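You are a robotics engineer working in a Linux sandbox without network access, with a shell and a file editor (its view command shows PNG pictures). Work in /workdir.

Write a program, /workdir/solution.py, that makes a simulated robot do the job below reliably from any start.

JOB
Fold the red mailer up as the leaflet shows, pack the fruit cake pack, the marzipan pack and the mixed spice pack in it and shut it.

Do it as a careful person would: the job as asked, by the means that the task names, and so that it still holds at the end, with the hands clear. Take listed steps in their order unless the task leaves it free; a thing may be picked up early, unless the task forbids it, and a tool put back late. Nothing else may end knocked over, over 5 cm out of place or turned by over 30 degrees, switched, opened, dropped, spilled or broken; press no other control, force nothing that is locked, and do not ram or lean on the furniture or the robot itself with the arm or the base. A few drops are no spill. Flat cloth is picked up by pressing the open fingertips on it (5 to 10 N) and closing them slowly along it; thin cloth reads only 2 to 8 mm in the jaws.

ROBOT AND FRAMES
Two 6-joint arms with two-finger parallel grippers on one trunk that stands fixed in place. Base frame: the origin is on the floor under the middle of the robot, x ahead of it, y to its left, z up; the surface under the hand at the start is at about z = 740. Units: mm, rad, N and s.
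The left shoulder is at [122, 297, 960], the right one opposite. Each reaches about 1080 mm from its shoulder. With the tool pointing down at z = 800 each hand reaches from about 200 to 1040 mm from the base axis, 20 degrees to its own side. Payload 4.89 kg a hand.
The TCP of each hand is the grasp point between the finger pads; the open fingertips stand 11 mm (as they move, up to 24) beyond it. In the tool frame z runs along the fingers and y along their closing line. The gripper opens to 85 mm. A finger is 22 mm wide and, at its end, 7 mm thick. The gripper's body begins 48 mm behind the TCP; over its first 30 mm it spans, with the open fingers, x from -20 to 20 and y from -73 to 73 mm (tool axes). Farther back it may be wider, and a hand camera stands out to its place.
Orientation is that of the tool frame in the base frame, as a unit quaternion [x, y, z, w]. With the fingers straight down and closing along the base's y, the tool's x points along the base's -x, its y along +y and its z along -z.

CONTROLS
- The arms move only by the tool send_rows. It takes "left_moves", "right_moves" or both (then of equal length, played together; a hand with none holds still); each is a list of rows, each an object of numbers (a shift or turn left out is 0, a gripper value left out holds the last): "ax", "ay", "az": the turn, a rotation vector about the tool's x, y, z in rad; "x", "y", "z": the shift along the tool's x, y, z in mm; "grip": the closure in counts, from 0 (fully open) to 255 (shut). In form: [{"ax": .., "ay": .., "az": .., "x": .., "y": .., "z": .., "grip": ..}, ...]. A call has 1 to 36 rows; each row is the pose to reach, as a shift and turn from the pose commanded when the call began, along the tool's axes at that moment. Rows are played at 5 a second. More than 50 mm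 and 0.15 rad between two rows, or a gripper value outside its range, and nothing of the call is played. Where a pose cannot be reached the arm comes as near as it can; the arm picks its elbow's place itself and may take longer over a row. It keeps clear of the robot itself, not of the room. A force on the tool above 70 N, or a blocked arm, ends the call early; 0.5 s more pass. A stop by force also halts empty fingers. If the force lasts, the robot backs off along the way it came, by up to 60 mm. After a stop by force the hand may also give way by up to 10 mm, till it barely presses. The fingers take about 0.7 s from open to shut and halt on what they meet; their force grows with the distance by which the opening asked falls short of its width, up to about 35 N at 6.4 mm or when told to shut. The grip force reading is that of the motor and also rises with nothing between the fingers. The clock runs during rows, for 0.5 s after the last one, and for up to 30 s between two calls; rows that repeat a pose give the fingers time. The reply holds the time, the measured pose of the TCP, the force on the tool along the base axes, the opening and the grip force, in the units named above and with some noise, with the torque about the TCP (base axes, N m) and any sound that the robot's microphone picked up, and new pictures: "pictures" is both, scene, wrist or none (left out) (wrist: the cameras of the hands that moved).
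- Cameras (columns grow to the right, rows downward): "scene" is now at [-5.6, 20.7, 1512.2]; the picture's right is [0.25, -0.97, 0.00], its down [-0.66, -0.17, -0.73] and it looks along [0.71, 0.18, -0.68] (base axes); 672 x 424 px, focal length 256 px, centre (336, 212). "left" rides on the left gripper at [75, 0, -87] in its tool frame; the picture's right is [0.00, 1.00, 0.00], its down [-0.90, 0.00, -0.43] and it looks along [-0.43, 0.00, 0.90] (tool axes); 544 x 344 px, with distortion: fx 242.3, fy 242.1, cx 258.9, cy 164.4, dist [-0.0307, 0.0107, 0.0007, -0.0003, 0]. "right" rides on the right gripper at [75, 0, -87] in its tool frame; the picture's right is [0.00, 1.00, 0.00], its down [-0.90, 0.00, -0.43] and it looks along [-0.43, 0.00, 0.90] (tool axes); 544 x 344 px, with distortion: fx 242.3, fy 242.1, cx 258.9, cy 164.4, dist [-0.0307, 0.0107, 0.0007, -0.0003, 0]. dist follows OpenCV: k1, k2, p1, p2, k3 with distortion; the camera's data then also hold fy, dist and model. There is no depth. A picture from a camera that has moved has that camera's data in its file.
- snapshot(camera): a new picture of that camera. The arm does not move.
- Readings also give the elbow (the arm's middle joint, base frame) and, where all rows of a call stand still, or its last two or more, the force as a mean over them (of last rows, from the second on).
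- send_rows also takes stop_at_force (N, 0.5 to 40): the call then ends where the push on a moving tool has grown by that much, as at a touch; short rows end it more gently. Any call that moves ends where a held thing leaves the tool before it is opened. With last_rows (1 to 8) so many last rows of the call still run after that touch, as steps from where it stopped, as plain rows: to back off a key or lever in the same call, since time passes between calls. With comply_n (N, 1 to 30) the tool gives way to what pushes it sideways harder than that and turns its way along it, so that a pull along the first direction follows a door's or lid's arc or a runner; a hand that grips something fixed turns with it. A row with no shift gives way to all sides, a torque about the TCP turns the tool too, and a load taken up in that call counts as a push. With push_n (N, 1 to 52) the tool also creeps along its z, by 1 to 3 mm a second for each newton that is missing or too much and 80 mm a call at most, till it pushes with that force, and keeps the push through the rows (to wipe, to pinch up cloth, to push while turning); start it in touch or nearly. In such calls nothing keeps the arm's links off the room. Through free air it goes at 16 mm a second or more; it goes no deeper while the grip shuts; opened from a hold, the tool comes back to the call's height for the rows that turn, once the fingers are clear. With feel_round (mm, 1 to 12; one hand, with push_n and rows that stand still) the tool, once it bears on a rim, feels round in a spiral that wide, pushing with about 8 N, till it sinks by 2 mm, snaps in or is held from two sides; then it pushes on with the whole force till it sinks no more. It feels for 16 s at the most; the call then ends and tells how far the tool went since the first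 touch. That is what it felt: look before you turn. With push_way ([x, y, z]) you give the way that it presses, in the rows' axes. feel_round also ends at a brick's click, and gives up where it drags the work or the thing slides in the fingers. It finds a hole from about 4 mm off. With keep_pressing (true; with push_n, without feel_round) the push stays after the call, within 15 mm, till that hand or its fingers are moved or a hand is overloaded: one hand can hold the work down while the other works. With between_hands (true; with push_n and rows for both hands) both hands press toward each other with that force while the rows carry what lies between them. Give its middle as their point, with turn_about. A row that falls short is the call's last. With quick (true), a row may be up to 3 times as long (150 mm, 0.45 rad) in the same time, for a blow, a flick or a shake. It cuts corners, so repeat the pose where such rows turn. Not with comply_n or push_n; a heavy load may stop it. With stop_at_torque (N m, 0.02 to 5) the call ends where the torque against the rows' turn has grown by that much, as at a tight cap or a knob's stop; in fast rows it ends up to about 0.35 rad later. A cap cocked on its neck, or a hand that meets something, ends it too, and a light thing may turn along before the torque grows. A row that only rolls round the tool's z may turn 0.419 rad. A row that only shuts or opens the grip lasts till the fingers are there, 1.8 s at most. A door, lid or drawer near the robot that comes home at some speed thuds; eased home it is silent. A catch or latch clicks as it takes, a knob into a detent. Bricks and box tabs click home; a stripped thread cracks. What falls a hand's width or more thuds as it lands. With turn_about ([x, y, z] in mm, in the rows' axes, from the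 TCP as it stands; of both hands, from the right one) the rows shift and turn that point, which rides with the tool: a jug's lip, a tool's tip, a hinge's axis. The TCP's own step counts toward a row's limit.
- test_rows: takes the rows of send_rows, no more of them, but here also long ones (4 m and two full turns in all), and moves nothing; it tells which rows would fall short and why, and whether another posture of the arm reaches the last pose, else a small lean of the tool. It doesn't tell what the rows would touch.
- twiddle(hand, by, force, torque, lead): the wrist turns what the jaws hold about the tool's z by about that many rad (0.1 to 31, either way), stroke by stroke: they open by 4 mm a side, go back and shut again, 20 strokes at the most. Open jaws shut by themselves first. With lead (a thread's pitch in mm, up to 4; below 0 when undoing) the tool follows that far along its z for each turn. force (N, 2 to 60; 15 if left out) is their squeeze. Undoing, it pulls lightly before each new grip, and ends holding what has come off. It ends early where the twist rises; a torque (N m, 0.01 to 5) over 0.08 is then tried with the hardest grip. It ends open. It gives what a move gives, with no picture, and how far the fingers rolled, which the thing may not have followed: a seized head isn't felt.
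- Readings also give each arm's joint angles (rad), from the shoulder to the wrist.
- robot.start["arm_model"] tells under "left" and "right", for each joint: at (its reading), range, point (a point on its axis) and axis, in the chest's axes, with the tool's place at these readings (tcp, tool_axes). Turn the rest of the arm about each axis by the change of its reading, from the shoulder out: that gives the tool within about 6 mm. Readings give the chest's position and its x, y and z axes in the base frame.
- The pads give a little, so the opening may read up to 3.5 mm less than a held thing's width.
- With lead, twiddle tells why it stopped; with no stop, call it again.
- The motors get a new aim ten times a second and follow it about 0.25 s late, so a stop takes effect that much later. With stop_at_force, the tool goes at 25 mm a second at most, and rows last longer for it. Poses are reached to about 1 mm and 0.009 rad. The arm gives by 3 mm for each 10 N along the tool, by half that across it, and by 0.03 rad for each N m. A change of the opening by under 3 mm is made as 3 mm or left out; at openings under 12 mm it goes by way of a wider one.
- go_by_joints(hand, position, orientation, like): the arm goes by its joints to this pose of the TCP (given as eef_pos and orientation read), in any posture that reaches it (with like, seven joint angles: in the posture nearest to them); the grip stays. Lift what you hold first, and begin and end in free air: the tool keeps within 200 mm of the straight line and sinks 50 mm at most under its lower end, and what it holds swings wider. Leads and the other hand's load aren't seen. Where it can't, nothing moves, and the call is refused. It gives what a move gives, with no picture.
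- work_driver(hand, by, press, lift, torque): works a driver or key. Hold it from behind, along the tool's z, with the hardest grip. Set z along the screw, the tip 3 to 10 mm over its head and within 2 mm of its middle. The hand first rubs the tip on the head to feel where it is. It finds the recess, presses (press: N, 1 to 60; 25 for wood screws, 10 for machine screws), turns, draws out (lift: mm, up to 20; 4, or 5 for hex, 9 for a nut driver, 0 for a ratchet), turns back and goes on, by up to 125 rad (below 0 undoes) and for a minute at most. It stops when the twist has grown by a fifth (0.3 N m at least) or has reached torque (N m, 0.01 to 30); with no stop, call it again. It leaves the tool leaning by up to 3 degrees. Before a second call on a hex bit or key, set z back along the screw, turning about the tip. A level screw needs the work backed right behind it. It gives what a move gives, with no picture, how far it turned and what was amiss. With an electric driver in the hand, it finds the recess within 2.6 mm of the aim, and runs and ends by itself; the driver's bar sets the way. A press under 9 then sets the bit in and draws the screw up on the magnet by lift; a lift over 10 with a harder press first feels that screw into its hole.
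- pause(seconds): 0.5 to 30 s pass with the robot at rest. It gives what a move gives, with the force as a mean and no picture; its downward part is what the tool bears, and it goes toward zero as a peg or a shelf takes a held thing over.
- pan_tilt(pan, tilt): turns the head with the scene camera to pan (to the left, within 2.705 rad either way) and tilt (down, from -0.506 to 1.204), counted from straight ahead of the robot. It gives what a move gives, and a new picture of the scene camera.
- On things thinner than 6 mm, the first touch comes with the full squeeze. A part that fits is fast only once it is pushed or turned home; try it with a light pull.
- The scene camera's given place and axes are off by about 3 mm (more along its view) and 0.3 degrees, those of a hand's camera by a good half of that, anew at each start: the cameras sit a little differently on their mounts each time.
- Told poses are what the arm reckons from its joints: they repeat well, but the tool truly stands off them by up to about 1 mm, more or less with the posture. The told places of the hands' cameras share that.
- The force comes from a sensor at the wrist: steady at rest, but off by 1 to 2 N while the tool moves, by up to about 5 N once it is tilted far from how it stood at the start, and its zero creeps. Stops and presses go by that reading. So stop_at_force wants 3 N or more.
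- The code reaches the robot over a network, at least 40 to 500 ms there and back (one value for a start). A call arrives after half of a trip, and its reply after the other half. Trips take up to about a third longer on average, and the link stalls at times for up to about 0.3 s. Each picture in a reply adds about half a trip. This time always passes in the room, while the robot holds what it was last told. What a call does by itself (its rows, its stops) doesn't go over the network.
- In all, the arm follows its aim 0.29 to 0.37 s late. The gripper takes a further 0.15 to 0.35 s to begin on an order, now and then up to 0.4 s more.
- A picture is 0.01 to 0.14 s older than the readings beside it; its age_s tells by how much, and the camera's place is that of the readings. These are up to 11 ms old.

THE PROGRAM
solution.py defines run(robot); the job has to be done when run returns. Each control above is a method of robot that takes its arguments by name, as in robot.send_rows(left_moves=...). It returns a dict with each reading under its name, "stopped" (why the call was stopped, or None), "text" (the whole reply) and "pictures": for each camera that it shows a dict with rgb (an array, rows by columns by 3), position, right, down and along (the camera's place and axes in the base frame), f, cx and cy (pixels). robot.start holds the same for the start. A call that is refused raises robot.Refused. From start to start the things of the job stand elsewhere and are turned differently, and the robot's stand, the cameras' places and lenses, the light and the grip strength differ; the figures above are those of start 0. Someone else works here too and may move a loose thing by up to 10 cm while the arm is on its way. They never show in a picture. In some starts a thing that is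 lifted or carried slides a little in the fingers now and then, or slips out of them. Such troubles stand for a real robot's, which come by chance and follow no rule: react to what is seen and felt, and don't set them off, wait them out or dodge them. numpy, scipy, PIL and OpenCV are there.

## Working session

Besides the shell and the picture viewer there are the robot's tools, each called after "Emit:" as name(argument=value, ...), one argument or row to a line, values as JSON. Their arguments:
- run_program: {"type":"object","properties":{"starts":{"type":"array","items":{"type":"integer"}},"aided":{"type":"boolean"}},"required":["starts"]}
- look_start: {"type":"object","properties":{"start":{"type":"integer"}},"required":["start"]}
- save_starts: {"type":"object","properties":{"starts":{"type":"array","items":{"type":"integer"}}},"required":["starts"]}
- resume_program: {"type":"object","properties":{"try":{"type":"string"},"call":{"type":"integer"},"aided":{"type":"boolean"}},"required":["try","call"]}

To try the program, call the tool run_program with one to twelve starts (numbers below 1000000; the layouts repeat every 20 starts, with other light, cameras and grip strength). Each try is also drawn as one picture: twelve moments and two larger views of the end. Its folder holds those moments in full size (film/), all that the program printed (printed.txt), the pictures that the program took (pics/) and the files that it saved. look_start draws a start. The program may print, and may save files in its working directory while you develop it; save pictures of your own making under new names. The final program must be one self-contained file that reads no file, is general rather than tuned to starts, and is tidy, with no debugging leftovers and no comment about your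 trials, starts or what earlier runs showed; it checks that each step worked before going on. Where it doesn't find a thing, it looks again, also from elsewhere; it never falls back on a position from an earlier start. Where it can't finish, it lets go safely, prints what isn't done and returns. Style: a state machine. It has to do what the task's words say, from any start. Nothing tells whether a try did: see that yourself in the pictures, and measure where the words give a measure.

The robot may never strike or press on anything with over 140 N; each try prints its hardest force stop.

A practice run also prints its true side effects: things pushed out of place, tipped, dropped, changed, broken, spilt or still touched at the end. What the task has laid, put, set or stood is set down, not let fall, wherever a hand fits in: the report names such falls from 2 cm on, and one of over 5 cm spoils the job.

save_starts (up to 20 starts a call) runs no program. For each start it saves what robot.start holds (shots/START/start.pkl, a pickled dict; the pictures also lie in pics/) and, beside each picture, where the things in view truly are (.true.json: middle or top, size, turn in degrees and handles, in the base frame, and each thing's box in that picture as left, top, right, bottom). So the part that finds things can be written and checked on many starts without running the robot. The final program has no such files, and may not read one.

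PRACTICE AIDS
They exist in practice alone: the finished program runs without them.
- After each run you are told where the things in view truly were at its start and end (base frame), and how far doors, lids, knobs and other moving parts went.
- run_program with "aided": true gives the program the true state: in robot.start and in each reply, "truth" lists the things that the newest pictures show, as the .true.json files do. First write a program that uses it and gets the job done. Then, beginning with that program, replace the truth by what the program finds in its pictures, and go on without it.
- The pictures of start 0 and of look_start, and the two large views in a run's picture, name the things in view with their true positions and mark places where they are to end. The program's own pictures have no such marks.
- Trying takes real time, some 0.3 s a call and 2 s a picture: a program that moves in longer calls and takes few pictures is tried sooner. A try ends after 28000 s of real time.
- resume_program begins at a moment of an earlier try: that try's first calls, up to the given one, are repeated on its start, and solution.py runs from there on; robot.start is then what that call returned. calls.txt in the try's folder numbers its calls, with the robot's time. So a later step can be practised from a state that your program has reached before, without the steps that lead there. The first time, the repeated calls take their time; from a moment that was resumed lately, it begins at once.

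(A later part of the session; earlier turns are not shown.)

View /workdir/v1.png

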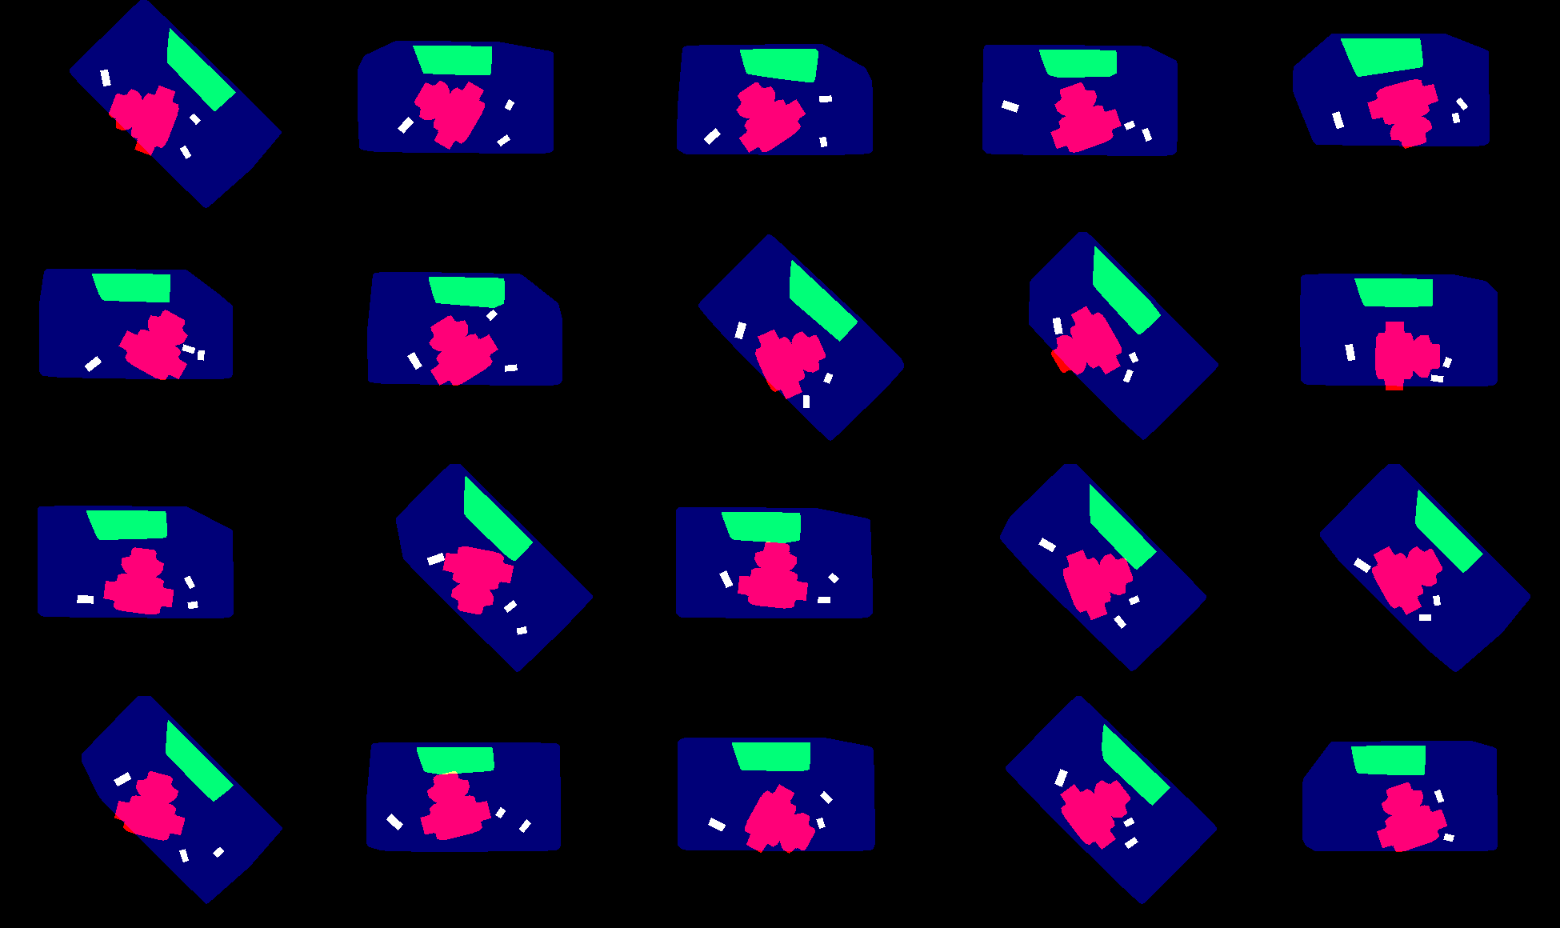

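```bash
cd /workdir; wc -l src/*.py dev/dbg.py; cat src/a_rig.py src/b_model.py
```

```text
  251 src/a_rig.py
  103 src/b_model.py
  261 src/c_see.py
  257 src/d_fold.py
   42 src/e_pack.py
  122 src/f_lid.py
   30 dev/dbg.py
 1066 total
import re

import cv2
import numpy as np
from scipy.spatial.transform import Rotation

HANDS = ("left", "right")
UP = np.array([0.0, 0.0, 1.0])
TIP = 23.5      # the shut fingertips stand this far beyond the TCP
FACE = 11.0     # half the width of a finger
BACK = 7.0      # thickness of a fingertip
SHUT, OPEN = 255.0, 0.0


class Trouble(Exception):
    """A step did not work and cannot be put right."""


def vec(*parts):
    return np.array(parts, float)


def unit(v):
    v = np.asarray(v, float)
    return v / np.linalg.norm(v)


def wrap(angle, period=360.0):
    return (angle + period / 2) % period - period / 2


def heading(angle):
    return vec(np.cos(np.radians(angle)), np.sin(np.radians(angle)), 0.0)


def bearing(v):
    return float(np.degrees(np.arctan2(v[1], v[0])))


def turn(axis, angle):
    x, y, z = unit(axis)
    cross = np.array([[0.0, -z, y], [z, 0.0, -x], [-y, x, 0.0]])
    return np.eye(3) + np.sin(np.radians(angle)) * cross + (1.0 - np.cos(np.radians(angle))) * cross @ cross


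def turn_between(first, second):
    return Rotation.from_matrix(first.T @ second).as_rotvec()


def tool(camera, lean=None, tilt=0.0):
    """Tool axes: fingers down with the camera towards `camera`, then tilted so that the wrist goes towards `lean`."""
    x = unit([camera[0], camera[1], 0.0])
    axes = np.column_stack([x, np.cross(-UP, x), -UP])
    return axes if lean is None else turn(np.cross(UP, lean), tilt) @ axes


def aiming(fingers, camera):
    """Tool axes with the fingers along one direction and the camera as near to another as can be."""
    x = unit(camera - fingers * (camera @ fingers))
    return np.column_stack([x, np.cross(fingers, x), fingers])


def other(hand):
    return "right" if hand == "left" else "left"


def side_of(hand):
    return 1.0 if hand == "right" else -1.0


def counts(width):
    return float(np.clip(255.0 * (1.0 - width / 85.0), OPEN, SHUT))


class Pose:
    """Where the shut fingertips are to be, the tool's axes and, if it is to change, the grip."""

    def __init__(self, tip, axes, grip=None):
        self.tip, self.axes, self.grip = np.array(tip, float), axes, grip

    @property
    def tcp(self):
        return self.tip - TIP * self.axes[:, 2]

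    def moved(self, shift):
        return Pose(self.tip + shift, self.axes, self.grip)

    def backed(self, distance):
        return self.moved(-distance * self.axes[:, 2])

    def gripping(self, grip):
        return Pose(self.tip, self.axes, grip)

    def turned(self, point, axis, angle):
        rotation = turn(axis, angle)
        return Pose(point + rotation @ (self.tip - point), rotation @ self.axes, self.grip)

    def towards(self, goal, share):
        swing = Rotation.from_rotvec(turn_between(self.axes, goal.axes) * share).as_matrix()
        return Pose(self.tip + (goal.tip - self.tip) * share, self.axes @ swing, goal.grip)


class Arm:
    """Joint model of one arm, used to tell what it can reach."""

    def __init__(self, model, chest):
        joints = [i for i, (low, high) in enumerate(model["range"]) if high > low]
        self.joints = joints
        self.zero = np.array(model["at"])[joints]
        self.limits = np.array(model["range"])[joints]
        self.points = np.array(model["point"])[joints] + chest
        self.spins = np.array([unit(model["axis"][i]) for i in joints])
        self.tcp = np.array(model["tcp"]) + chest
        self.axes = Rotation.from_matrix(np.array(model["tool_axes"]).T).as_matrix()
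        self.foot = self.points[0] * vec(1, 1, 0)

    def forward(self, angles):
        rotation, shift, points, spins = np.eye(3), np.zeros(3), [], []
        steps = Rotation.from_rotvec(self.spins * (angles - self.zero)[:, None]).as_matrix()
        for point, spin, step in zip(self.points, self.spins, steps):
            points.append(rotation @ point + shift)
            spins.append(rotation @ spin)
            shift = shift + rotation @ (point - step @ point)
            rotation = rotation @ step
        return rotation @ self.tcp + shift, rotation @ self.axes, np.array(points), np.array(spins)

    def solve(self, pose):
        """Joint angles for a pose, or None if there are none."""
        angles = self.zero.copy()
        limits = self.limits.copy()
        limits[-1] = (-9.0, 9.0)
        for _ in range(40):
            tcp, axes, points, spins = self.forward(angles)
            error = np.r_[pose.tcp - tcp, 300 * Rotation.from_matrix(pose.axes @ axes.T).as_rotvec()]
            if np.linalg.norm(error) < 0.3:
                angles[-1] = wrap(angles[-1], 2 * np.pi)
                return angles
            jacobian = np.vstack([np.cross(spins, tcp - points).T, 300 * spins.T])
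            step = jacobian.T @ np.linalg.solve(jacobian @ jacobian.T + 25 * np.eye(6), error)
            angles = np.clip(angles + step * min(1.0, 0.4 / np.abs(step).max()), *limits.T)
        return None

    def reaches(self, pose, bend=0.3):
        angles = self.solve(pose)
        return angles is not None and angles[2] > bend and abs(angles[-1]) < self.limits[-1, 1] - 0.12


class Rig:
    """Moves the hands through poses given in the base frame."""

    def __init__(self, robot):
        self.robot = robot
        self.reply = robot.start
        chest = np.array(robot.start["chest position"], float)
        self.arm = {hand: Arm(robot.start["arm_model"][hand], chest) for hand in HANDS}
        self.aim = {hand: self.measured(hand) for hand in HANDS}
        self.clicks = 0

    def measured(self, hand):
        axes = Rotation.from_quat(self.reply[hand + "_orientation"]).as_matrix()
        return Pose(np.array(self.reply[hand + "_eef_pos"]) + TIP * axes[:, 2], axes)

    def force(self, hand):
        return np.array(self.reply[hand + "_ft_force"], float)

    def width(self, hand):
        return float(self.reply[hand + "_gripper_width"])

    def trim(self, hand):
        """Corrects the record of the commanded pose of a hand that is at rest in free air."""
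        aim, now = self.aim[hand], self.measured(hand)
        self.aim[hand] = Pose(now.tip if np.linalg.norm(now.tip - aim.tip) > 1.5 else aim.tip,
                              now.axes if np.linalg.norm(turn_between(aim.axes, now.axes)) > 0.007 else aim.axes)

    def _row(self, hand, pose):
        start = self.aim[hand]
        values = np.r_[start.axes.T @ (pose.tcp - start.tcp), turn_between(start.axes, pose.axes)]
        row = {name: float(value) for name, value in zip(("x", "y", "z", "ax", "ay", "az"), values)}
        if pose.grip is not None:
            row["grip"] = pose.grip
        return row

    def _rows(self, paths, step, swing):
        rows = []
        now = {hand: self.aim[hand] for hand in paths}
        for index in range(max(len(path) for path in paths.values())):
            goal = {hand: path[min(index, len(path) - 1)] for hand, path in paths.items()}
            count = max(max(np.linalg.norm(goal[hand].tip - now[hand].tip) / step,
                            np.linalg.norm(turn_between(now[hand].axes, goal[hand].axes)) / swing)
                        for hand in paths)
            count = max(1, int(np.ceil(count - 1e-6)))
            rows += [{hand: now[hand].towards(goal[hand], k / count) for hand in paths} for k in range(1, count + 1)]
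            now = goal
        return rows

    def play(self, paths, step=45.0, swing=0.14, dwell=0, pictures=None, loose=False, **options):
        """Plays a list of poses for each hand. Tells whether the end was reached without a stop.

        With `loose`, card is expected to come and go between the fingers, and the move goes on after that.
        """
        rows = self._rows(paths, step, swing)
        rows += rows[-1:] * dwell
        while rows:
            count = 0
            while count < min(36, len(rows)) and all(
                    np.linalg.norm(turn_between(self.aim[hand].axes, rows[count][hand].axes)) < 2.8 for hand in paths):
                count += 1
            part, rows = rows[:count], rows[count:]
            call = {hand + "_moves": [self._row(hand, row[hand]) for row in part] for hand in paths}
            if pictures and not rows:
                call["pictures"] = pictures
            self.reply = self.robot.send_rows(**call, **options)
            self.clicks += self.reply["text"].count("click")
            if self.reply["stopped"] or "out of reach" in self.reply["text"]:
                self.aim = {hand: self.measured(hand) for hand in HANDS}
                slip = re.search(r"stopped in row (\d+).*held thing left", self.reply["text"])
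                if not (loose and slip):
                    return False
                rows = part[max(0, int(slip[1]) - 2):] + rows
                continue
            for hand in paths:
                last = part[-1][hand]
                self.aim[hand] = Pose(self.measured(hand).tip if "push_n" in options else last.tip, last.axes)
        return True

    def push(self, hand, way, force, *poses, **options):
        """Goes through the poses, or stands still, while pushing that way with that force."""
        way = (self.aim[hand].axes.T @ way).tolist()
        return self.move(hand, *(poses or [self.aim[hand]]), push_n=force, push_way=way, **options)

    def move(self, hand, *poses, **options):
        return self.play({hand: poses}, **options)

    def reach(self, hand, *poses, **options):
        """Goes through poses that end in free air."""
        arrived = self.move(hand, *poses, **options)
        self.trim(hand)
        return arrived

    def route(self, hand, goal, height):
        """Poses that lead over that height to the goal, rolling the way that the wrist allows."""
        arm, now = self.arm[hand], self.aim[hand]
        first, last = (pose.moved(UP * max(0.0, height - pose.tip[2])) for pose in (now, goal))
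        path = [first.gripping(goal.grip), last, goal]
        ends = [arm.solve(pose) for pose in (first, last)]
        if all(angles is not None for angles in ends) and abs(ends[0][-1] - ends[1][-1]) > 2.0:
            path.insert(1, Pose((first.tip + last.tip) / 2, arm.forward(np.mean(ends, axis=0))[1]))
        return path

    def wait(self, seconds):
        self.reply = self.robot.pause(seconds=seconds)


def mirrored(outline):
    return outline + [(-u, v) for u, v in outline[::-1]]


def blank_panels():
    """The flat mailer: for each panel its parent, a point on its crease, the crease's axis and its outline.

    u runs along the front wall to the right, v from the middle of the base towards the lid.
    """
    panels = {
        "base": (None, (0, 0), (1, 0), mirrored([(93.4, -58.9), (93.4, 58.9)])),
        "front wall": ("base", (0, -58.9), (-1, 0), mirrored([(90, -116.2), (90, -58.9)])),
        "back wall": ("base", (0, 58.9), (1, 0), mirrored([(90, 58.9), (90, 117)])),
        "lid": ("back wall", (0, 117), (1, 0), mirrored([(82, 117), (82, 231.6)])),
        "tuck flap": ("lid", (0, 231.6), (1, 0), mirrored([(76, 231.6), (76, 268), (71, 279), (60, 283.5)])),
    }
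    right_half = {
        "front ear": ("front wall", [(90, -62), (143.5, -62), (143.5, -98.5), (119, -112), (90, -114.2)]),
        "back ear": ("back wall", [(90, 62), (143.5, 62), (143.5, 99), (119, 112.5), (90, 115)]),
        "outer wall": ("base", [(93.4, -60), (151.5, -60), (151.5, 60), (93.4, 60)]),
        "wall top": ("outer wall", [(151.5, -56), (158.2, -56), (158.2, 56), (151.5, 56)]),
        "inner wall": ("wall top", [(158.2, -55.7), (212.7, -53), (212.7, 53), (158.2, 55.7)]),
        "lid wing": ("lid", [(82, 120), (94, 124), (108, 136), (120, 152), (129.5, 168), (129.5, 208), (82, 225)]),
    }
    for side, sign in (("right ", 1), ("left ", -1)):
        for name, (parent, outline) in right_half.items():
            panels[side + name] = (side + parent if parent in right_half else parent,
                                   (sign * outline[0][0], 0), (0, -sign), [(sign * u, v) for u, v in outline])
    return panels


PANELS = blank_panels()
CARD = 3.0
HALF_LENGTH, HALF_WIDTH, WALL_HEIGHT = 93.4, 58.9, 58.1


class Mailer:
    """The mailer's place on the table and how far each crease is folded, in degrees."""

    def __init__(self, centre, yaw, folds=None):
        self.centre, self.yaw = np.array(centre, float), yaw
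        self.folds = dict.fromkeys(PANELS, 0.0) | (folds or {})
        self.axes = turn(UP, yaw)
        self.frames = {"base": (self.axes, self.centre + UP * CARD / 2)}

    def placed(self, centre, yaw):
        return Mailer(centre, yaw, self.folds)

    def folded(self, folds):
        return Mailer(self.centre, self.yaw, self.folds | folds)

    def at(self, u, v, height=0.0):
        return self.centre + self.axes @ vec(u, v, height)

    def way(self, u, v):
        return self.axes @ unit([u, v, 0.0])

    def frame(self, name):
        """Rotation and shift that take a panel from the flat blank to its place."""
        if name not in self.frames:
            parent, point, axis, _ = PANELS[name]
            rotation, shift = self.frame(parent)
            point, fold = vec(*point, 0.0), turn([*axis, 0.0], self.folds[name])
            self.frames[name] = rotation @ fold, shift + rotation @ (point - fold @ point)
        return self.frames[name]

    def point(self, name, u, v):
        rotation, shift = self.frame(name)
        return shift + rotation @ vec(u, v, 0.0)

    def sheets(self):
        """Each panel's corners and its half thickness as a vector."""
        frames = [self.frame(name) for name in PANELS]
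        return [(np.array(panel[3]) @ rotation[:, :2].T + shift, rotation[:, 2] * CARD / 2)
                for panel, (rotation, shift) in zip(PANELS.values(), frames)]

    def touching(self, name, u, v, axes, gap=0.0):
        """Pose in which the shut fingertips touch the outside of a panel at that point of the blank."""
        outside = -self.frame(name)[0][:, 2]
        reach = FACE * abs(axes[:, 0] @ outside) + BACK * abs(axes[:, 1] @ outside)
        return Pose(self.point(name, u, v) + outside * (CARD / 2 + reach + gap), axes)


CAKE, MARZIPAN, SPICE = "fruit cake pack", "marzipan pack", "mixed spice pack"
PACK_SIZES = {CAKE: (96.0, 44.0, 30.0), MARZIPAN: (72.0, 34.0, 18.0), SPICE: (56.0, 36.0, 20.0)}


class Pack:
    """A pack, with the middle of its underside and the bearing of its length."""

    def __init__(self, name, foot, yaw):
        self.name, self.foot, self.yaw = name, np.array(foot, float), yaw
        self.size = PACK_SIZES[name]
        self.radius = np.hypot(*self.size[:2]) / 2

    def sheets(self):
        """The corners of its top and its sides."""
        signs = np.array([(u, v, w) for w in (0, 1) for u, v in ((1, 1), (1, -1), (-1, -1), (-1, 1))])
        corners = self.foot + (signs * self.size * vec(0.5, 0.5, 1.0)) @ turn(UP, self.yaw).T
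        sides = [[i, (i + 1) % 4, (i + 1) % 4 + 4, i + 4] for i in range(4)]
        return [(corners[face], np.zeros(3)) for face in [[4, 5, 6, 7], *sides]]
```

```bash
cd /workdir; cat src/c_see.py
```

```text
CELL = 5.0
PLAN_ORIGIN = vec(100.0, -700.0)
PLAN = PLAN_ORIGIN + CELL * np.stack(np.meshgrid(np.arange(290), np.arange(390), indexing="ij"), axis=-1)


def ramp(values, low, high):
    return np.clip((values - low) / (high - low), 0.0, 1.0).astype(np.float32)


def sample(image, pixels):
    return cv2.remap(image, pixels.astype(np.float32), None, cv2.INTER_LINEAR)


def disc(radius):
    return cv2.getStructuringElement(cv2.MORPH_ELLIPSE, (2 * radius + 1, 2 * radius + 1))


def paint(canvas, polygons):
    for polygon in polygons:
        cv2.fillConvexPoly(canvas, np.round(polygon * 16).astype(np.int32), 1, cv2.LINE_8, 4)
    return canvas


def footprint(polygons):
    """The cells of the plan that lie under these polygons."""
    return paint(np.zeros(PLAN.shape[:2], np.uint8), [((p[:, :2] - PLAN_ORIGIN) / CELL)[:, ::-1] for p in polygons])


def room(cells):
    """For each cell of the plan, how far it is to the nearest one that is not among these."""
    return cv2.distanceTransform(cells.astype(np.uint8), cv2.DIST_L2, 5) * CELL


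def lookup(plan, points):
    index = np.round((np.asarray(points)[..., :2] - PLAN_ORIGIN) / CELL).astype(int)
    index = np.clip(index, 0, np.array(plan.shape) - 1)
    return plan[index[..., 0], index[..., 1]]


def blobs(cells, least, most=np.inf):
    """The connected patches of the plan with an area in that range, largest first."""
    count, labels, stats, _ = cv2.connectedComponentsWithStats(cells.astype(np.uint8), connectivity=4)
    areas = stats[:, cv2.CC_STAT_AREA] * CELL ** 2
    return [labels == i for i in sorted(range(1, count), key=lambda i: -areas[i]) if least <= areas[i] <= most]


class View:
    """A picture with its camera, sorted by colour. Colours are judged against the wood of the table."""

    def __init__(self, picture):
        self.position = np.array(picture["position"], float)
        self.axes = np.array([picture[name] for name in ("right", "down", "along")], float)
        self.focal = vec(picture["f"], picture.get("fy") or picture["f"])
        self.middle = vec(picture["cx"], picture["cy"])
        self.radial = list(picture.get("dist", (0.0, 0.0)))[:2]
        image = cv2.GaussianBlur(np.asarray(picture["rgb"], np.float32), (0, 0), 0.6) + 4
        self.shape, light = image.shape[:2], image.max(axis=2)
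        green, blue = np.log(image[..., 1] / image[..., 0]), np.log(image[..., 2] / image[..., 1])
        wood = (abs(green + 0.37) < 0.23) & (abs(blue + 0.66) < 0.33) & (light > 70)
        green -= np.median(green[wood]) if wood.sum() > 500 else -0.29
        blue -= np.median(blue[wood]) if wood.sum() > 500 else -0.43
        red = ramp(green, -0.22, -0.58)
        spice = ramp(green, 0.2, 0.52) * ramp(blue, 0.34, 0.24)
        robot = ((light < 0.33 * np.percentile(light, 70)) & (red < 0.5) & (spice < 0.5)) | (green + blue > 1.05)
        robot = cv2.dilate(cv2.morphologyEx(robot.astype(np.uint8), cv2.MORPH_OPEN, disc(2)), disc(2))
        pale = ramp(green + blue, 0.1, 0.32) * (1 - spice) * (1 - robot)
        self.layers = {
            "robot": robot.astype(np.float32), "red": red, "pale": pale, "seen": np.ones_like(red),
            "wood": ((abs(green) < 0.2) & (abs(blue + 0.03) < 0.2) & (robot == 0)).astype(np.float32),
            CAKE: np.maximum(pale, red * cv2.morphologyEx(pale, cv2.MORPH_CLOSE, disc(self.shape[1] // 40))),
            MARZIPAN: ramp(blue, -0.14, -0.42) * ramp(green, -0.25, -0.1), SPICE: spice}
        for name in (MARZIPAN, SPICE):
            self.layers[name] = cv2.morphologyEx(self.layers[name], cv2.MORPH_CLOSE, disc(3))

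    def project(self, points):
        local = (points - self.position) @ self.axes.T
        flat = local[..., :2] / np.maximum(local[..., 2:], 20.0)
        square = np.minimum((flat ** 2).sum(axis=-1, keepdims=True), 2.0)
        return self.middle + self.focal * flat * (1 + self.radial[0] * square + self.radial[1] * square ** 2)

    def plan(self, layer, height):
        """A layer of the picture, laid out on the plan as if all of it were at that height."""
        points = np.dstack([PLAN, np.full(PLAN.shape[:2], height)])
        return sample(self.layers[layer], self.project(points)) > 0.5

    def faces(self, sheets):
        """The corners in the picture of those sides of the sheets that are turned to the camera."""
        lifts = np.array([normal * np.sign(normal @ (self.position - corners[0])) for corners, normal in sheets])
        sizes = [len(corners) for corners, _ in sheets]
        return self.project(np.vstack([corners for corners, _ in sheets]) + np.repeat(lifts, sizes, axis=0))


class Outline:
    """Fits a thing made of flat sheets to the outline that its colour makes in some views.

    `sheets` gives, for a vector of values, each sheet's corners and its half thickness as a vector.
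    """

    def __init__(self, views, layer, sheets, values, spread):
        self.views, self.layer, self.sheets = views, layer, sheets
        self.expected, self.values, self.spread = np.array(values, float), np.array(values, float), np.array(spread, float)
        self.gains = [view.layers[layer] - (1 - view.layers[layer]) * (1 - view.layers["robot"]) for view in views]
        parts = [corners for corners, _ in sheets(self.values)]
        self.breaks = np.cumsum([len(corners) for corners in parts])[:-1]
        marks = []
        for index, (corners, start) in enumerate(zip(parts, [0, *self.breaks])):
            for i, k in zip(range(len(corners)), np.roll(range(len(corners)), -1)):
                count = max(1, int(np.linalg.norm(corners[k] - corners[i]) / 6))
                marks += [(index, start + i, start + k, (n + 0.5) / count) for n in range(count)]
        *ends, self.share = np.array(marks).T
        self.owner, self.first, self.second = np.array(ends, int)
        self.support = 0.0

    def _cover(self, view, pixels):
        return paint(np.zeros(view.shape, np.uint8), np.split(np.clip(pixels, -2000, 2000), self.breaks))

    def overlap(self, values):
        """The area, in mm squared, that shows the thing's colour where the thing would be, less that which does not."""
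        sheets = self.sheets(values)
        total = 0.0
        for view, gain in zip(self.views, self.gains):
            cover = self._cover(view, view.faces(sheets))
            scale = min(2.5, np.linalg.norm(sheets[0][0][0] - view.position) / view.focal[0])
            total += cv2.mean(gain, cover)[0] * cv2.countNonZero(cover) * scale ** 2
        return total - 40 * np.sum(((values - self.expected) / self.spread) ** 2)

    def choose(self, index, options):
        trials = np.tile(self.values, (len(options), 1))
        trials[:, index] = options
        self.values = max(trials, key=self.overlap)

    def climb(self, steps):
        """Changes one value at a time, by these steps, for as long as the overlap grows."""
        best = self.overlap(self.values)
        for _ in range(12):
            before = best
            for step in np.vstack([np.diag(steps), -np.diag(steps)]):
                score = self.overlap(self.values + step) if step.any() else best
                if score > best:
                    best, self.values = score, self.values + step
            if best == before:
                break

    def _marks(self, pixels):
        return pixels[self.first] + (pixels[self.second] - pixels[self.first]) * self.share[:, None]

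    def _edges(self, view, pixels, reach):
        """For the marks on the outline: which have an edge of the colour near them, its direction and its distance."""
        marks, along = self._marks(pixels), pixels[self.second] - pixels[self.first]
        normals = along[:, ::-1] * (1, -1) / (np.linalg.norm(along, axis=1, keepdims=True) + 1e-9)
        middles = np.array([part.mean(axis=0) for part in np.split(pixels, self.breaks)])
        normals *= np.sign(((marks - middles[self.owner]) * normals).sum(axis=1, keepdims=True))
        beyond = marks[:, None] + normals[:, None] * vec(2.0, 4.0)[:, None]
        outer = ((sample(self._cover(view, pixels).astype(np.float32), beyond).max(axis=1) < 0.5)
                 & np.all((marks > 4) & (marks < np.array(view.shape[::-1]) - 5), axis=1))
        offsets = np.arange(-reach - 2, reach + 2.1, 0.5)
        line = marks[:, None] + normals[:, None] * offsets[:, None]
        colour, robot = (sample(view.layers[name], line) for name in (self.layer, "robot"))
        within, inside, outside, clear = colour[:, :-7], colour[:, 3:-4], colour[:, 4:-3], colour[:, 7:]
        edge = (within > 0.5) & (inside >= 0.5) & (outside < 0.5) & (clear < 0.5) & (robot[:, 7:] < 0.3)
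        places = np.where(edge, offsets[3:-4] + 0.5 * (inside - 0.5) / np.maximum(inside - outside, 1e-6), np.inf)
        distance = places[np.arange(len(marks)), np.abs(places).argmin(axis=1)]
        found = outer & np.isfinite(distance)
        return found, normals[found], distance[found], np.sum(outer & (robot.max(axis=1) < 0.3) | found)

    def refine(self, reaches=(10, 8, 6, 4, 3, 3)):
        """Draws the outline onto the edges. Each picture may shift a little, as its camera's place is not exact."""
        count = len(self.values)
        shifts = np.zeros((len(self.views), 2))
        for reach in reaches:
            versions = [self.sheets(self.values + step) for step in np.vstack([np.zeros(count), 0.2 * np.eye(count)])]
            doubt = np.r_[self.spread, np.full(shifts.size, 0.4)]
            matrix = np.diag(doubt ** -2.0)
            pull = np.r_[self.expected - self.values, -shifts.ravel()] / doubt ** 2
            close = wanted = 0
            for index, view in enumerate(self.views):
                pixels = [view.faces(sheets) + shifts[index] for sheets in versions]
                found, normals, distance, visible = self._edges(view, pixels[0], reach)
                slopes = np.zeros((len(distance), len(doubt)))
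                for k, moved in enumerate(pixels[1:]):
                    slopes[:, k] = (self._marks(moved - pixels[0])[found] * normals).sum(axis=1) / 0.2
                slopes[:, count + 2 * index:count + 2 * index + 2] = normals
                weights = 1 / (1 + (3 * distance / reach) ** 2)
                matrix += slopes.T @ (slopes * weights[:, None])
                pull += slopes.T @ (weights * distance)
                close, wanted = close + np.sum(np.abs(distance) < 2), wanted + visible
            change = np.linalg.solve(matrix, pull)
            self.values, shifts = self.values + change[:count], shifts + change[count:].reshape(-1, 2)
            self.support = close / max(wanted, 0.1 * len(self.share))


def fit_mailer(views, guess, creases=(), doubtful=(), anywhere=False):
    """The mailer as the views show it, and the share of its outline that they bear out.

    The `creases` are measured near the guess, the `doubtful` ones over their whole range.
    """
    names = [*doubtful, *(name for name in creases if name not in doubtful)]

    def mailer(values):
        return guess.placed((*values[:2], guess.centre[2]), values[2]).folded(dict(zip(names, values[3:])))

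    spread = [60, 60, 40] + [30 if name in doubtful else 10 for name in names]
    outline = Outline(views, "red", lambda values: mailer(values).sheets(),
                      [*guess.centre[:2], guess.yaw, *(guess.folds[name] for name in names)], spread)
    for size in (32, 12) if anywhere else (12,):
        outline.climb([size, size, size / 2.5] + [0] * len(names))
    for index, name in list(enumerate(doubtful, 3)) * 2:
        outline.choose(index, np.arange(-50, 115, 10) if name == "lid" else np.arange(-10, 115, 10))
    outline.climb([5, 5, 2] + [6] * len(names))
    outline.refine()
    return mailer(outline.values), outline.support


def find_blank(views, height):
    """The flat mailer, wherever it lies, and the share of its outline that the views bear out."""
    patches = [patch for view in views for patch in blobs(view.plan("red", height), 30000)]
    if not patches:
        return None, 0.0
    patch = max(patches, key=np.sum)
    middle = vec(*PLAN[patch].mean(axis=0), height)
    trials = [Mailer(middle - 55 * heading(yaw + 90), yaw) for yaw in range(-180, 180, 6)]
    best = max(trials, key=lambda box: np.sum(footprint([corners for corners, _ in box.sheets()]) & patch))
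    return fit_mailer(views, best, anywhere=True)


def find_pack(views, name, height, area):
    """The pack of that name, if the views show it standing on that part of the plan at that height."""
    length, width, tall = PACK_SIZES[name]
    best, best_support = None, 0.5
    for view in views:
        cells = view.plan(name, height + tall / 2) & area
        for patch in blobs(cells, 0.4 * length * width, 3.2 * length * width)[:3]:
            outline = Outline(views, name, lambda values: Pack(name, (*values[:2], height), values[2]).sheets(),
                              [*PLAN[patch].mean(axis=0), 0.0], [30, 30, 1000])
            outline.choose(2, np.arange(-90, 90, 15))
            outline.climb([4, 4, 6])
            outline.refine((6, 4, 3, 3))
            if outline.support > best_support:
                best, best_support = Pack(name, (*outline.values[:2], height), outline.values[2]), outline.support
    return best


class Table:
    """The table top on the plan: how far each cell is from its edge, and from what stands on it besides the job."""

    def __init__(self, views, height):
        self.height = height
        bare = np.any([view.plan("wood", height) for view in views], axis=0)
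        bare = cv2.morphologyEx(bare.astype(np.uint8), cv2.MORPH_OPEN, disc(3))
        patches = blobs(bare, 30000)
        if not patches:
            raise Trouble("the table is not in sight")
        hull = cv2.convexHull(PLAN[np.any(patches, axis=0)].astype(np.float32))[:, 0]
        self.top = footprint([hull]) > 0
        self.inside = room(self.top)
        pale = np.any([view.plan("pale", height) for view in views], axis=0) & (bare == 0) & (self.inside > 30)
        standing = blobs(cv2.morphologyEx(pale.astype(np.uint8), cv2.MORPH_CLOSE, disc(2)), 16000)
        shapes = [cv2.convexHull(PLAN[patch].astype(np.float32))[:, 0] for patch in standing]
        self.clear = room(footprint(shapes) == 0)
```

```bash
cd /workdir; cat src/d_fold.py
```

```text
FRONT_FACING = -79.0    # the mailer's yaw at which both arms get at it alike


def own_side(hand):
    return heading(FRONT_FACING) * side_of(hand)


def leaning(way, tilt):
    """Tool axes that lean out that way, with the camera on the upper side."""
    return tool(-way, way, tilt)


def arc(length, out, angle):
    return length * (out * np.cos(np.radians(angle)) + UP * np.sin(np.radians(angle)))


class Folder:
    """The moves that fold the mailer."""

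    def ready(self, hand):
        home = unit((self.rig.arm[hand].foot - self.box.centre) * vec(1, 1, 0))
        for share in np.linspace(0.0, 1.0, 6):
            out = unit(own_side(hand) * (1 - share) + home * share)
            pose = Pose(self.box.centre + out * 210 + UP * 220, leaning(out, 40), SHUT)
            if self.rig.arm[hand].reaches(pose, 0.6):
                break
        return pose

    def stand_back(self, *hands):
        self.rig.play({hand: self.rig.route(hand, self.ready(hand), self.box.centre[2] + 200) for hand in hands})

    def holding(self, hand, box, u, v, tilt=40.0):
        for swing in (0, 15, 30):
            out = turn(UP, -swing * side_of(hand)) @ own_side(hand)
            pose = Pose(box.at(u, v, CARD + FACE * np.sin(np.radians(tilt))), leaning(out, tilt), SHUT)
            if self.rig.arm[hand].reaches(pose, 0.5):
                return pose
        return None

    def hold(self, hand, pose, force, steeper=0.0):
        """Presses the base of the mailer to the table, coming in more steeply and leaning over once it presses."""
        rig, edge, axis = self.rig, pose.tip - FACE * pose.axes[:, 0], pose.axes[:, 1]
        first = pose.turned(edge, axis, -steeper)
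        rig.reach(hand, first.backed(130).moved(UP * 20), first.moved(UP * 20), first.moved(UP * 4))
        rig.push(hand, -UP, force, keep_pressing=not steeper, dwell=1)
        if steeper:
            now = rig.aim[hand]
            edge = now.tip - FACE * now.axes[:, 0]
            rig.push(hand, -UP, force, *[now.turned(edge, axis, angle) for angle in np.linspace(0, steeper, 9)[1:]],
                     keep_pressing=True, dwell=1)

    def let_go(self, hand):
        self.rig.reach(hand, self.rig.aim[hand].moved(UP * 35), step=20)
        self.rig.reach(hand, self.rig.aim[hand].backed(130))

    def upright(self, hand, point, out):
        """Fingers straight down with a flat side towards a flap's edge, the camera outwards if the wrist allows it."""
        for camera in (out, -out):
            if self.rig.arm[hand].reaches(Pose(point, tool(camera))):
                return tool(camera)
        return None

    def prise(self, hand, hinge, out, length, axes, force):
        """Lifts a flat flap by the friction on its edge until its crease takes a set, and comes down before the edge."""
        rig = self.rig
        start = Pose(hinge + out * (length + FACE + 6), axes, SHUT)
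        rig.reach(hand, *rig.route(hand, start.moved(UP * 15), hinge[2] + 120), start.moved(UP * 3))
        rig.push(hand, -UP, 5, dwell=3)

        start = rig.aim[hand].moved(UP * 0.6)
        rig.move(hand, start)
        rig.push(hand, -out, force, dwell=8)

        for low, high in ((0, 12), (12, 32), (32, 54)):
            now = rig.aim[hand].moved(-arc(length, out, low))
            rig.push(hand, -arc(1.0, out, low * 1.4), force,
                     *[now.moved(arc(length, out, angle)) for angle in np.linspace(low, high, 7)[1:]])
            pass
        rig.reach(hand, Pose((*start.tip[:2], rig.aim[hand].tip[2]), axes).moved(out * 8), start.moved(UP * 12 + out * 8))

    def wall_worker(self, box, v):
        return "right" if box.way(0, v) @ own_side("right") > 0 else "left"

    def fold_front_wall(self):
        rig, box = self.rig, self.box
        hand = self.wall_worker(box, -1)
        out = box.way(0, -1)
        side = box.way(1, 0) @ own_side(hand)
        sign = 1.0 if side > 0 else -1.0
        axes = self.upright(hand, box.at(0, -135), out)
        self.hold(other(hand), self.holding(other(hand), box, -22 * sign, 30, 45), 35)
        self.prise(hand, box.at(-22 * sign, -HALF_WIDTH), out, 57.3, axes, 16)
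        self.note("set")
        hinge = box.at(40 * side, -HALF_WIDTH)
        line = [(66, 3), (54, 3), (47, 14), (38, 24), (20, 34), (0, 38)]
        path = [Pose(hinge + out * (ahead + FACE) + UP * height, axes) for ahead, height in line]
        bend = [box.folded({"front wall": angle}).point("front wall", 40 * side, -HALF_WIDTH - 44) for angle in (105, 122, 140, 158)]
        path += [Pose(point + out * (FACE + 1) + UP, axes) for point in bend]
        rig.move(hand, *path, step=15)
        rig.wait(4.0)
        self.note("over")
        rig.move(hand, *path[-2:-7:-1], path[-6].moved(out * 15 + UP * 60))
        self.let_go(other(hand))

    def carry(self, hand, centre, yaw):
        """Takes the mailer by its front wall and sets it down elsewhere, turned. The fingers stay shut on the wall."""
        rig, box = self.rig, self.box
        turning = wrap(yaw - box.yaw)
        stages = [box.placed(centre, box.yaw + turning * k / 8) for k in range(9)]

        def pinch(stage, sign, tilt=0.0, lift=0.0):
            pose = Pose(stage.at(0, -HALF_WIDTH, 18), tool(stage.way(sign, 0)))
            return pose.turned(stage.at(0, -HALF_WIDTH), stage.way(1, 0), tilt).moved(UP * lift)

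        for sign in (1, -1):
            path = ([pinch(box, sign), pinch(box, sign, 0, 1), pinch(stages[0], sign, 0, 1)]
                    + [pinch(stage, sign, 24, 9) for stage in stages] + [pinch(stages[-1], sign, 8, 3), pinch(stages[-1], sign)])
            rolls = [rig.arm[hand].solve(pose) for pose in path]
            if all(rig.arm[hand].reaches(pose) for pose in path) and np.abs(np.diff(np.array(rolls)[:, -1])).max() < 2:
                break
        else:
            return False
        above = path[0].moved(box.way(0, -1) * 4).gripping(counts(45))
        rig.reach(hand, *rig.route(hand, above.moved(UP * 70), box.centre[2] + 240))
        rig.move(hand, above.moved(UP * 20), path[0])
        rig.move(hand, path[0].gripping(SHUT), dwell=4)
        rig.move(hand, *path[1:4], step=25, swing=0.11)
        rig.move(hand, *path[4:], step=25, swing=0.11)
        self.box = stages[-1]
        return True

    def leave_front_wall(self, hand):
        rig = self.rig
        away = rig.aim[hand].moved(self.box.way(0, -1) * 4).gripping(counts(40))
        rig.move(hand, rig.aim[hand].gripping(counts(40)), away, away, away.moved(UP * 80), loose=True)

    def crease_back_wall(self, hand):
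        """Pins the back wall while the other hand, which has the front wall, lifts the base against it."""
        rig, box, lifter = self.rig, self.box, other(hand)
        out, across = box.way(0, 1), box.way(1, 0)
        front, back = (box.at(0, v, CARD / 2) for v in (-HALF_WIDTH, HALF_WIDTH))
        pin = Pose(box.at(0, 104, CARD + FACE * np.sin(np.radians(50))), tool(out, out, 50), SHUT)
        rig.reach(hand, *rig.route(hand, pin.backed(130).moved(UP * 20), box.centre[2] + 150))
        self.hold(hand, pin, 30)
        start = rig.aim[lifter]
        path = [start.turned(front, across, angle * 0.65).turned(back, across, -angle) for angle in range(0, 85, 7)]
        self.fine(lifter, path, step=20)
        rig.wait(4.0)
        self.note("lifted")
        rig.move(lifter, *path[-2:6:-1], step=25)
        self.let_go(hand)
        rig.reach(hand, rig.aim[hand].moved(out * 110))
        rig.move(lifter, *path[6::-1], step=25)
        self.note("set down")
        self.leave_front_wall(lifter)

    def fold_back_wall(self, hand):
        """Presses the back wall over from behind, beginning at the lid."""
        rig, box = self.rig, self.box
        out = box.way(0, 1)
        self.hold(other(hand), self.holding(other(hand), box, 0, -3, 31), 35)
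        axes = tool(out, out, 50)
        path = [box.folded({"back wall": angle, "lid": 0.0}).touching("back wall", 0, HALF_WIDTH + radius, axes)
                for angle, radius in BACK_PATH]
        rig.reach(hand, Pose(box.at(0, 290, 70), axes))
        self.fine(hand, path, step=12)
        rig.wait(4.0)
        self.note("over")
        rig.reach(hand, *path[-2:-6:-1], path[-5].moved(out * 45), path[-5].moved(out * 150 + UP * 40), step=25)
        self.let_go(other(hand))

    def fold_ear(self, hand, end):
        """Folds an ear well past square, so that it springs back to square."""
        rig, box, side = self.rig, self.box, side_of(hand)
        ear, wall, sign = f"{hand} {end} ear", f"{end} wall", 1.0 if end == "back" else -1.0
        rest = box.folds[wall]
        path = []
        for angle, wall_angle, tilt, swing in EAR_PATH:
            axes = leaning(turn(UP, -swing * side * (end == "back")) @ box.way(side, 0), tilt)
            bent = box.folded({ear: angle, wall: rest + wall_angle})
            path.append(bent.touching(ear, side * 131, sign * (HALF_WIDTH + 22), axes))
        outside = path[0].moved(box.way(0, sign) * 34 - box.way(side, 0) * 6)
        rig.reach(hand, outside.moved(box.way(side, 0) * 60 + UP * 70), outside.moved(box.way(side, 0) * 25), outside)
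        self.fine(hand, path, step=15)
        rig.wait(4.0)
        rig.move(hand, *path[-2:2:-1], path[3].moved(box.way(side, 0) * 50 + UP * 20), step=25)

    def raise_side(self, hand):
        """Stands an outer wall up against the ears."""
        rig, box, side = self.rig, self.box, side_of(hand)
        out, hinge = box.way(side, 0), box.at(side * HALF_LENGTH, 0)
        self.prise(hand, hinge + out * WALL_HEIGHT, out, 61.2, tool(-out), 11)
        self.note("set")
        self.raise_side2(hand)

    def raise_side2(self, hand):
        rig, box, side = self.rig, self.box, side_of(hand)
        out, hinge = box.way(side, 0), box.at(side * HALF_LENGTH, 0, CARD / 2)
        axes = leaning(out, 45)
        path = [Pose(hinge + out * ahead + UP * 8, axes) for ahead in (140, 89)]
        path += [Pose(hinge + arc(82, out, angle) - axes[:, 0] * FACE, axes) for angle in range(24, 106, 9)]
        rig.reach(hand, path[0])
        self.fine(hand, path[1:], step=9)
        rig.wait(2.0)
        rig.move(hand, *path[-2:-6:-1], path[-5].moved(out * 35), path[-5].moved(out * 70 + UP * 60), step=25)

    def square_walls(self, hand):
        """Bears on both ears of one side and draws them together, which stands the front and back walls up."""
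        rig, box, side = self.rig, self.box, side_of(hand)
        pose = Pose(box.at(side * 88, 0, 66 - draw_back(80)), tool(box.way(-side, 0)), counts(80))
        rig.reach(hand, *rig.route(hand, pose.moved(UP * 25), box.centre[2] + 200))
        rig.reach(hand, pose.moved(UP * 4), pose, dwell=2, loose=True)
        rig.push(hand, -UP, 10, dwell=2, loose=True)
        rig.push(hand, -UP, 18, rig.aim[hand].gripping(counts(66)), dwell=2, keep_pressing=True, loose=True)
        self.note(f"drawn {rig.width(hand)} {rig.measured(hand).tip[2]:.1f}")

    def straddle(self, hand, inner, outer, height, v=20.0):
        """Pose, leaning to the front, with the pads that far from the middle and their low corners that high."""
        box, opening = self.box, outer - inner
        axes = tool(box.way(0, -1), box.way(0, -1), 40)
        corner = box.at(side_of(hand) * (inner + outer) / 2, v, height)
        return Pose(corner - FACE * axes[:, 0] + axes[:, 2] * draw_back(opening), axes, counts(opening))

    def roll_side(self, hand):
        """Rolls an inner wall over the ears with one finger while the other comes down outside the outer wall."""
        rig, box, clicks = self.rig, self.box, self.rig.clicks
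        path = [self.straddle(hand, *stage) for stage in ROLL_PATH]
        rig.reach(hand, *rig.route(hand, path[0], box.centre[2] + 170))
        rig.move(hand, *path[1:4], step=12, loose=True)
        self.fine(hand, path[4:], step=5, loose=True)
        pinch = self.straddle(hand, 86.5, 93.5, 18)
        self.note("rolled")
        for _ in range(3):
            rig.move(hand, pinch.gripping(SHUT), dwell=7, loose=True)
            self.note(f"pinched {rig.width(hand)}")
            rig.move(hand, *[pinch.gripping(counts(14))] * 2, pinch, dwell=3, loose=True)
            for _ in range(4):
                rig.push(hand, -UP, 52, dwell=6, loose=True)
                self.note(f"pressed {rig.width(hand)} {rig.measured(hand).tip[2]:.1f}")
                if rig.clicks > clicks:
                    rig.push(hand, -UP, 15, rig.aim[hand].gripping(SHUT), keep_pressing=True, dwell=3, loose=True)
                    return True
        return False

    def release(self, hand, opening):
        rig = self.rig
        rig.move(hand, rig.aim[hand].moved(UP * 2).gripping(counts(opening)), dwell=3, loose=True)
        rig.reach(hand, rig.measured(hand).backed(30).moved(UP * 70), loose=True)


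BACK_PATH = ((26, 180), (48, 172), (62, 150), (74, 105), (86, 60), (98, 46), (112, 46), (126, 46), (140, 46), (153, 46))
ROLL_PATH = ((180, 240, 86), (135, 195, 96), (100, 160, 102), (86, 146, 100), (70, 130, 90), (58, 118, 77), (52, 112, 63),
             (53, 110, 50), (57, 103, 39), (64, 98, 29), (72, 97, 22), (78, 96, 19))
EAR_PATH = ((0, 0, 45, 0), (25, 5, 45, 0), (50, 8, 45, 0), (75, 8, 42, 5), (100, 4, 38, 10), (120, -3, 34, 15),
            (140, -7, 30, 20), (158, -9, 28, 22))
```

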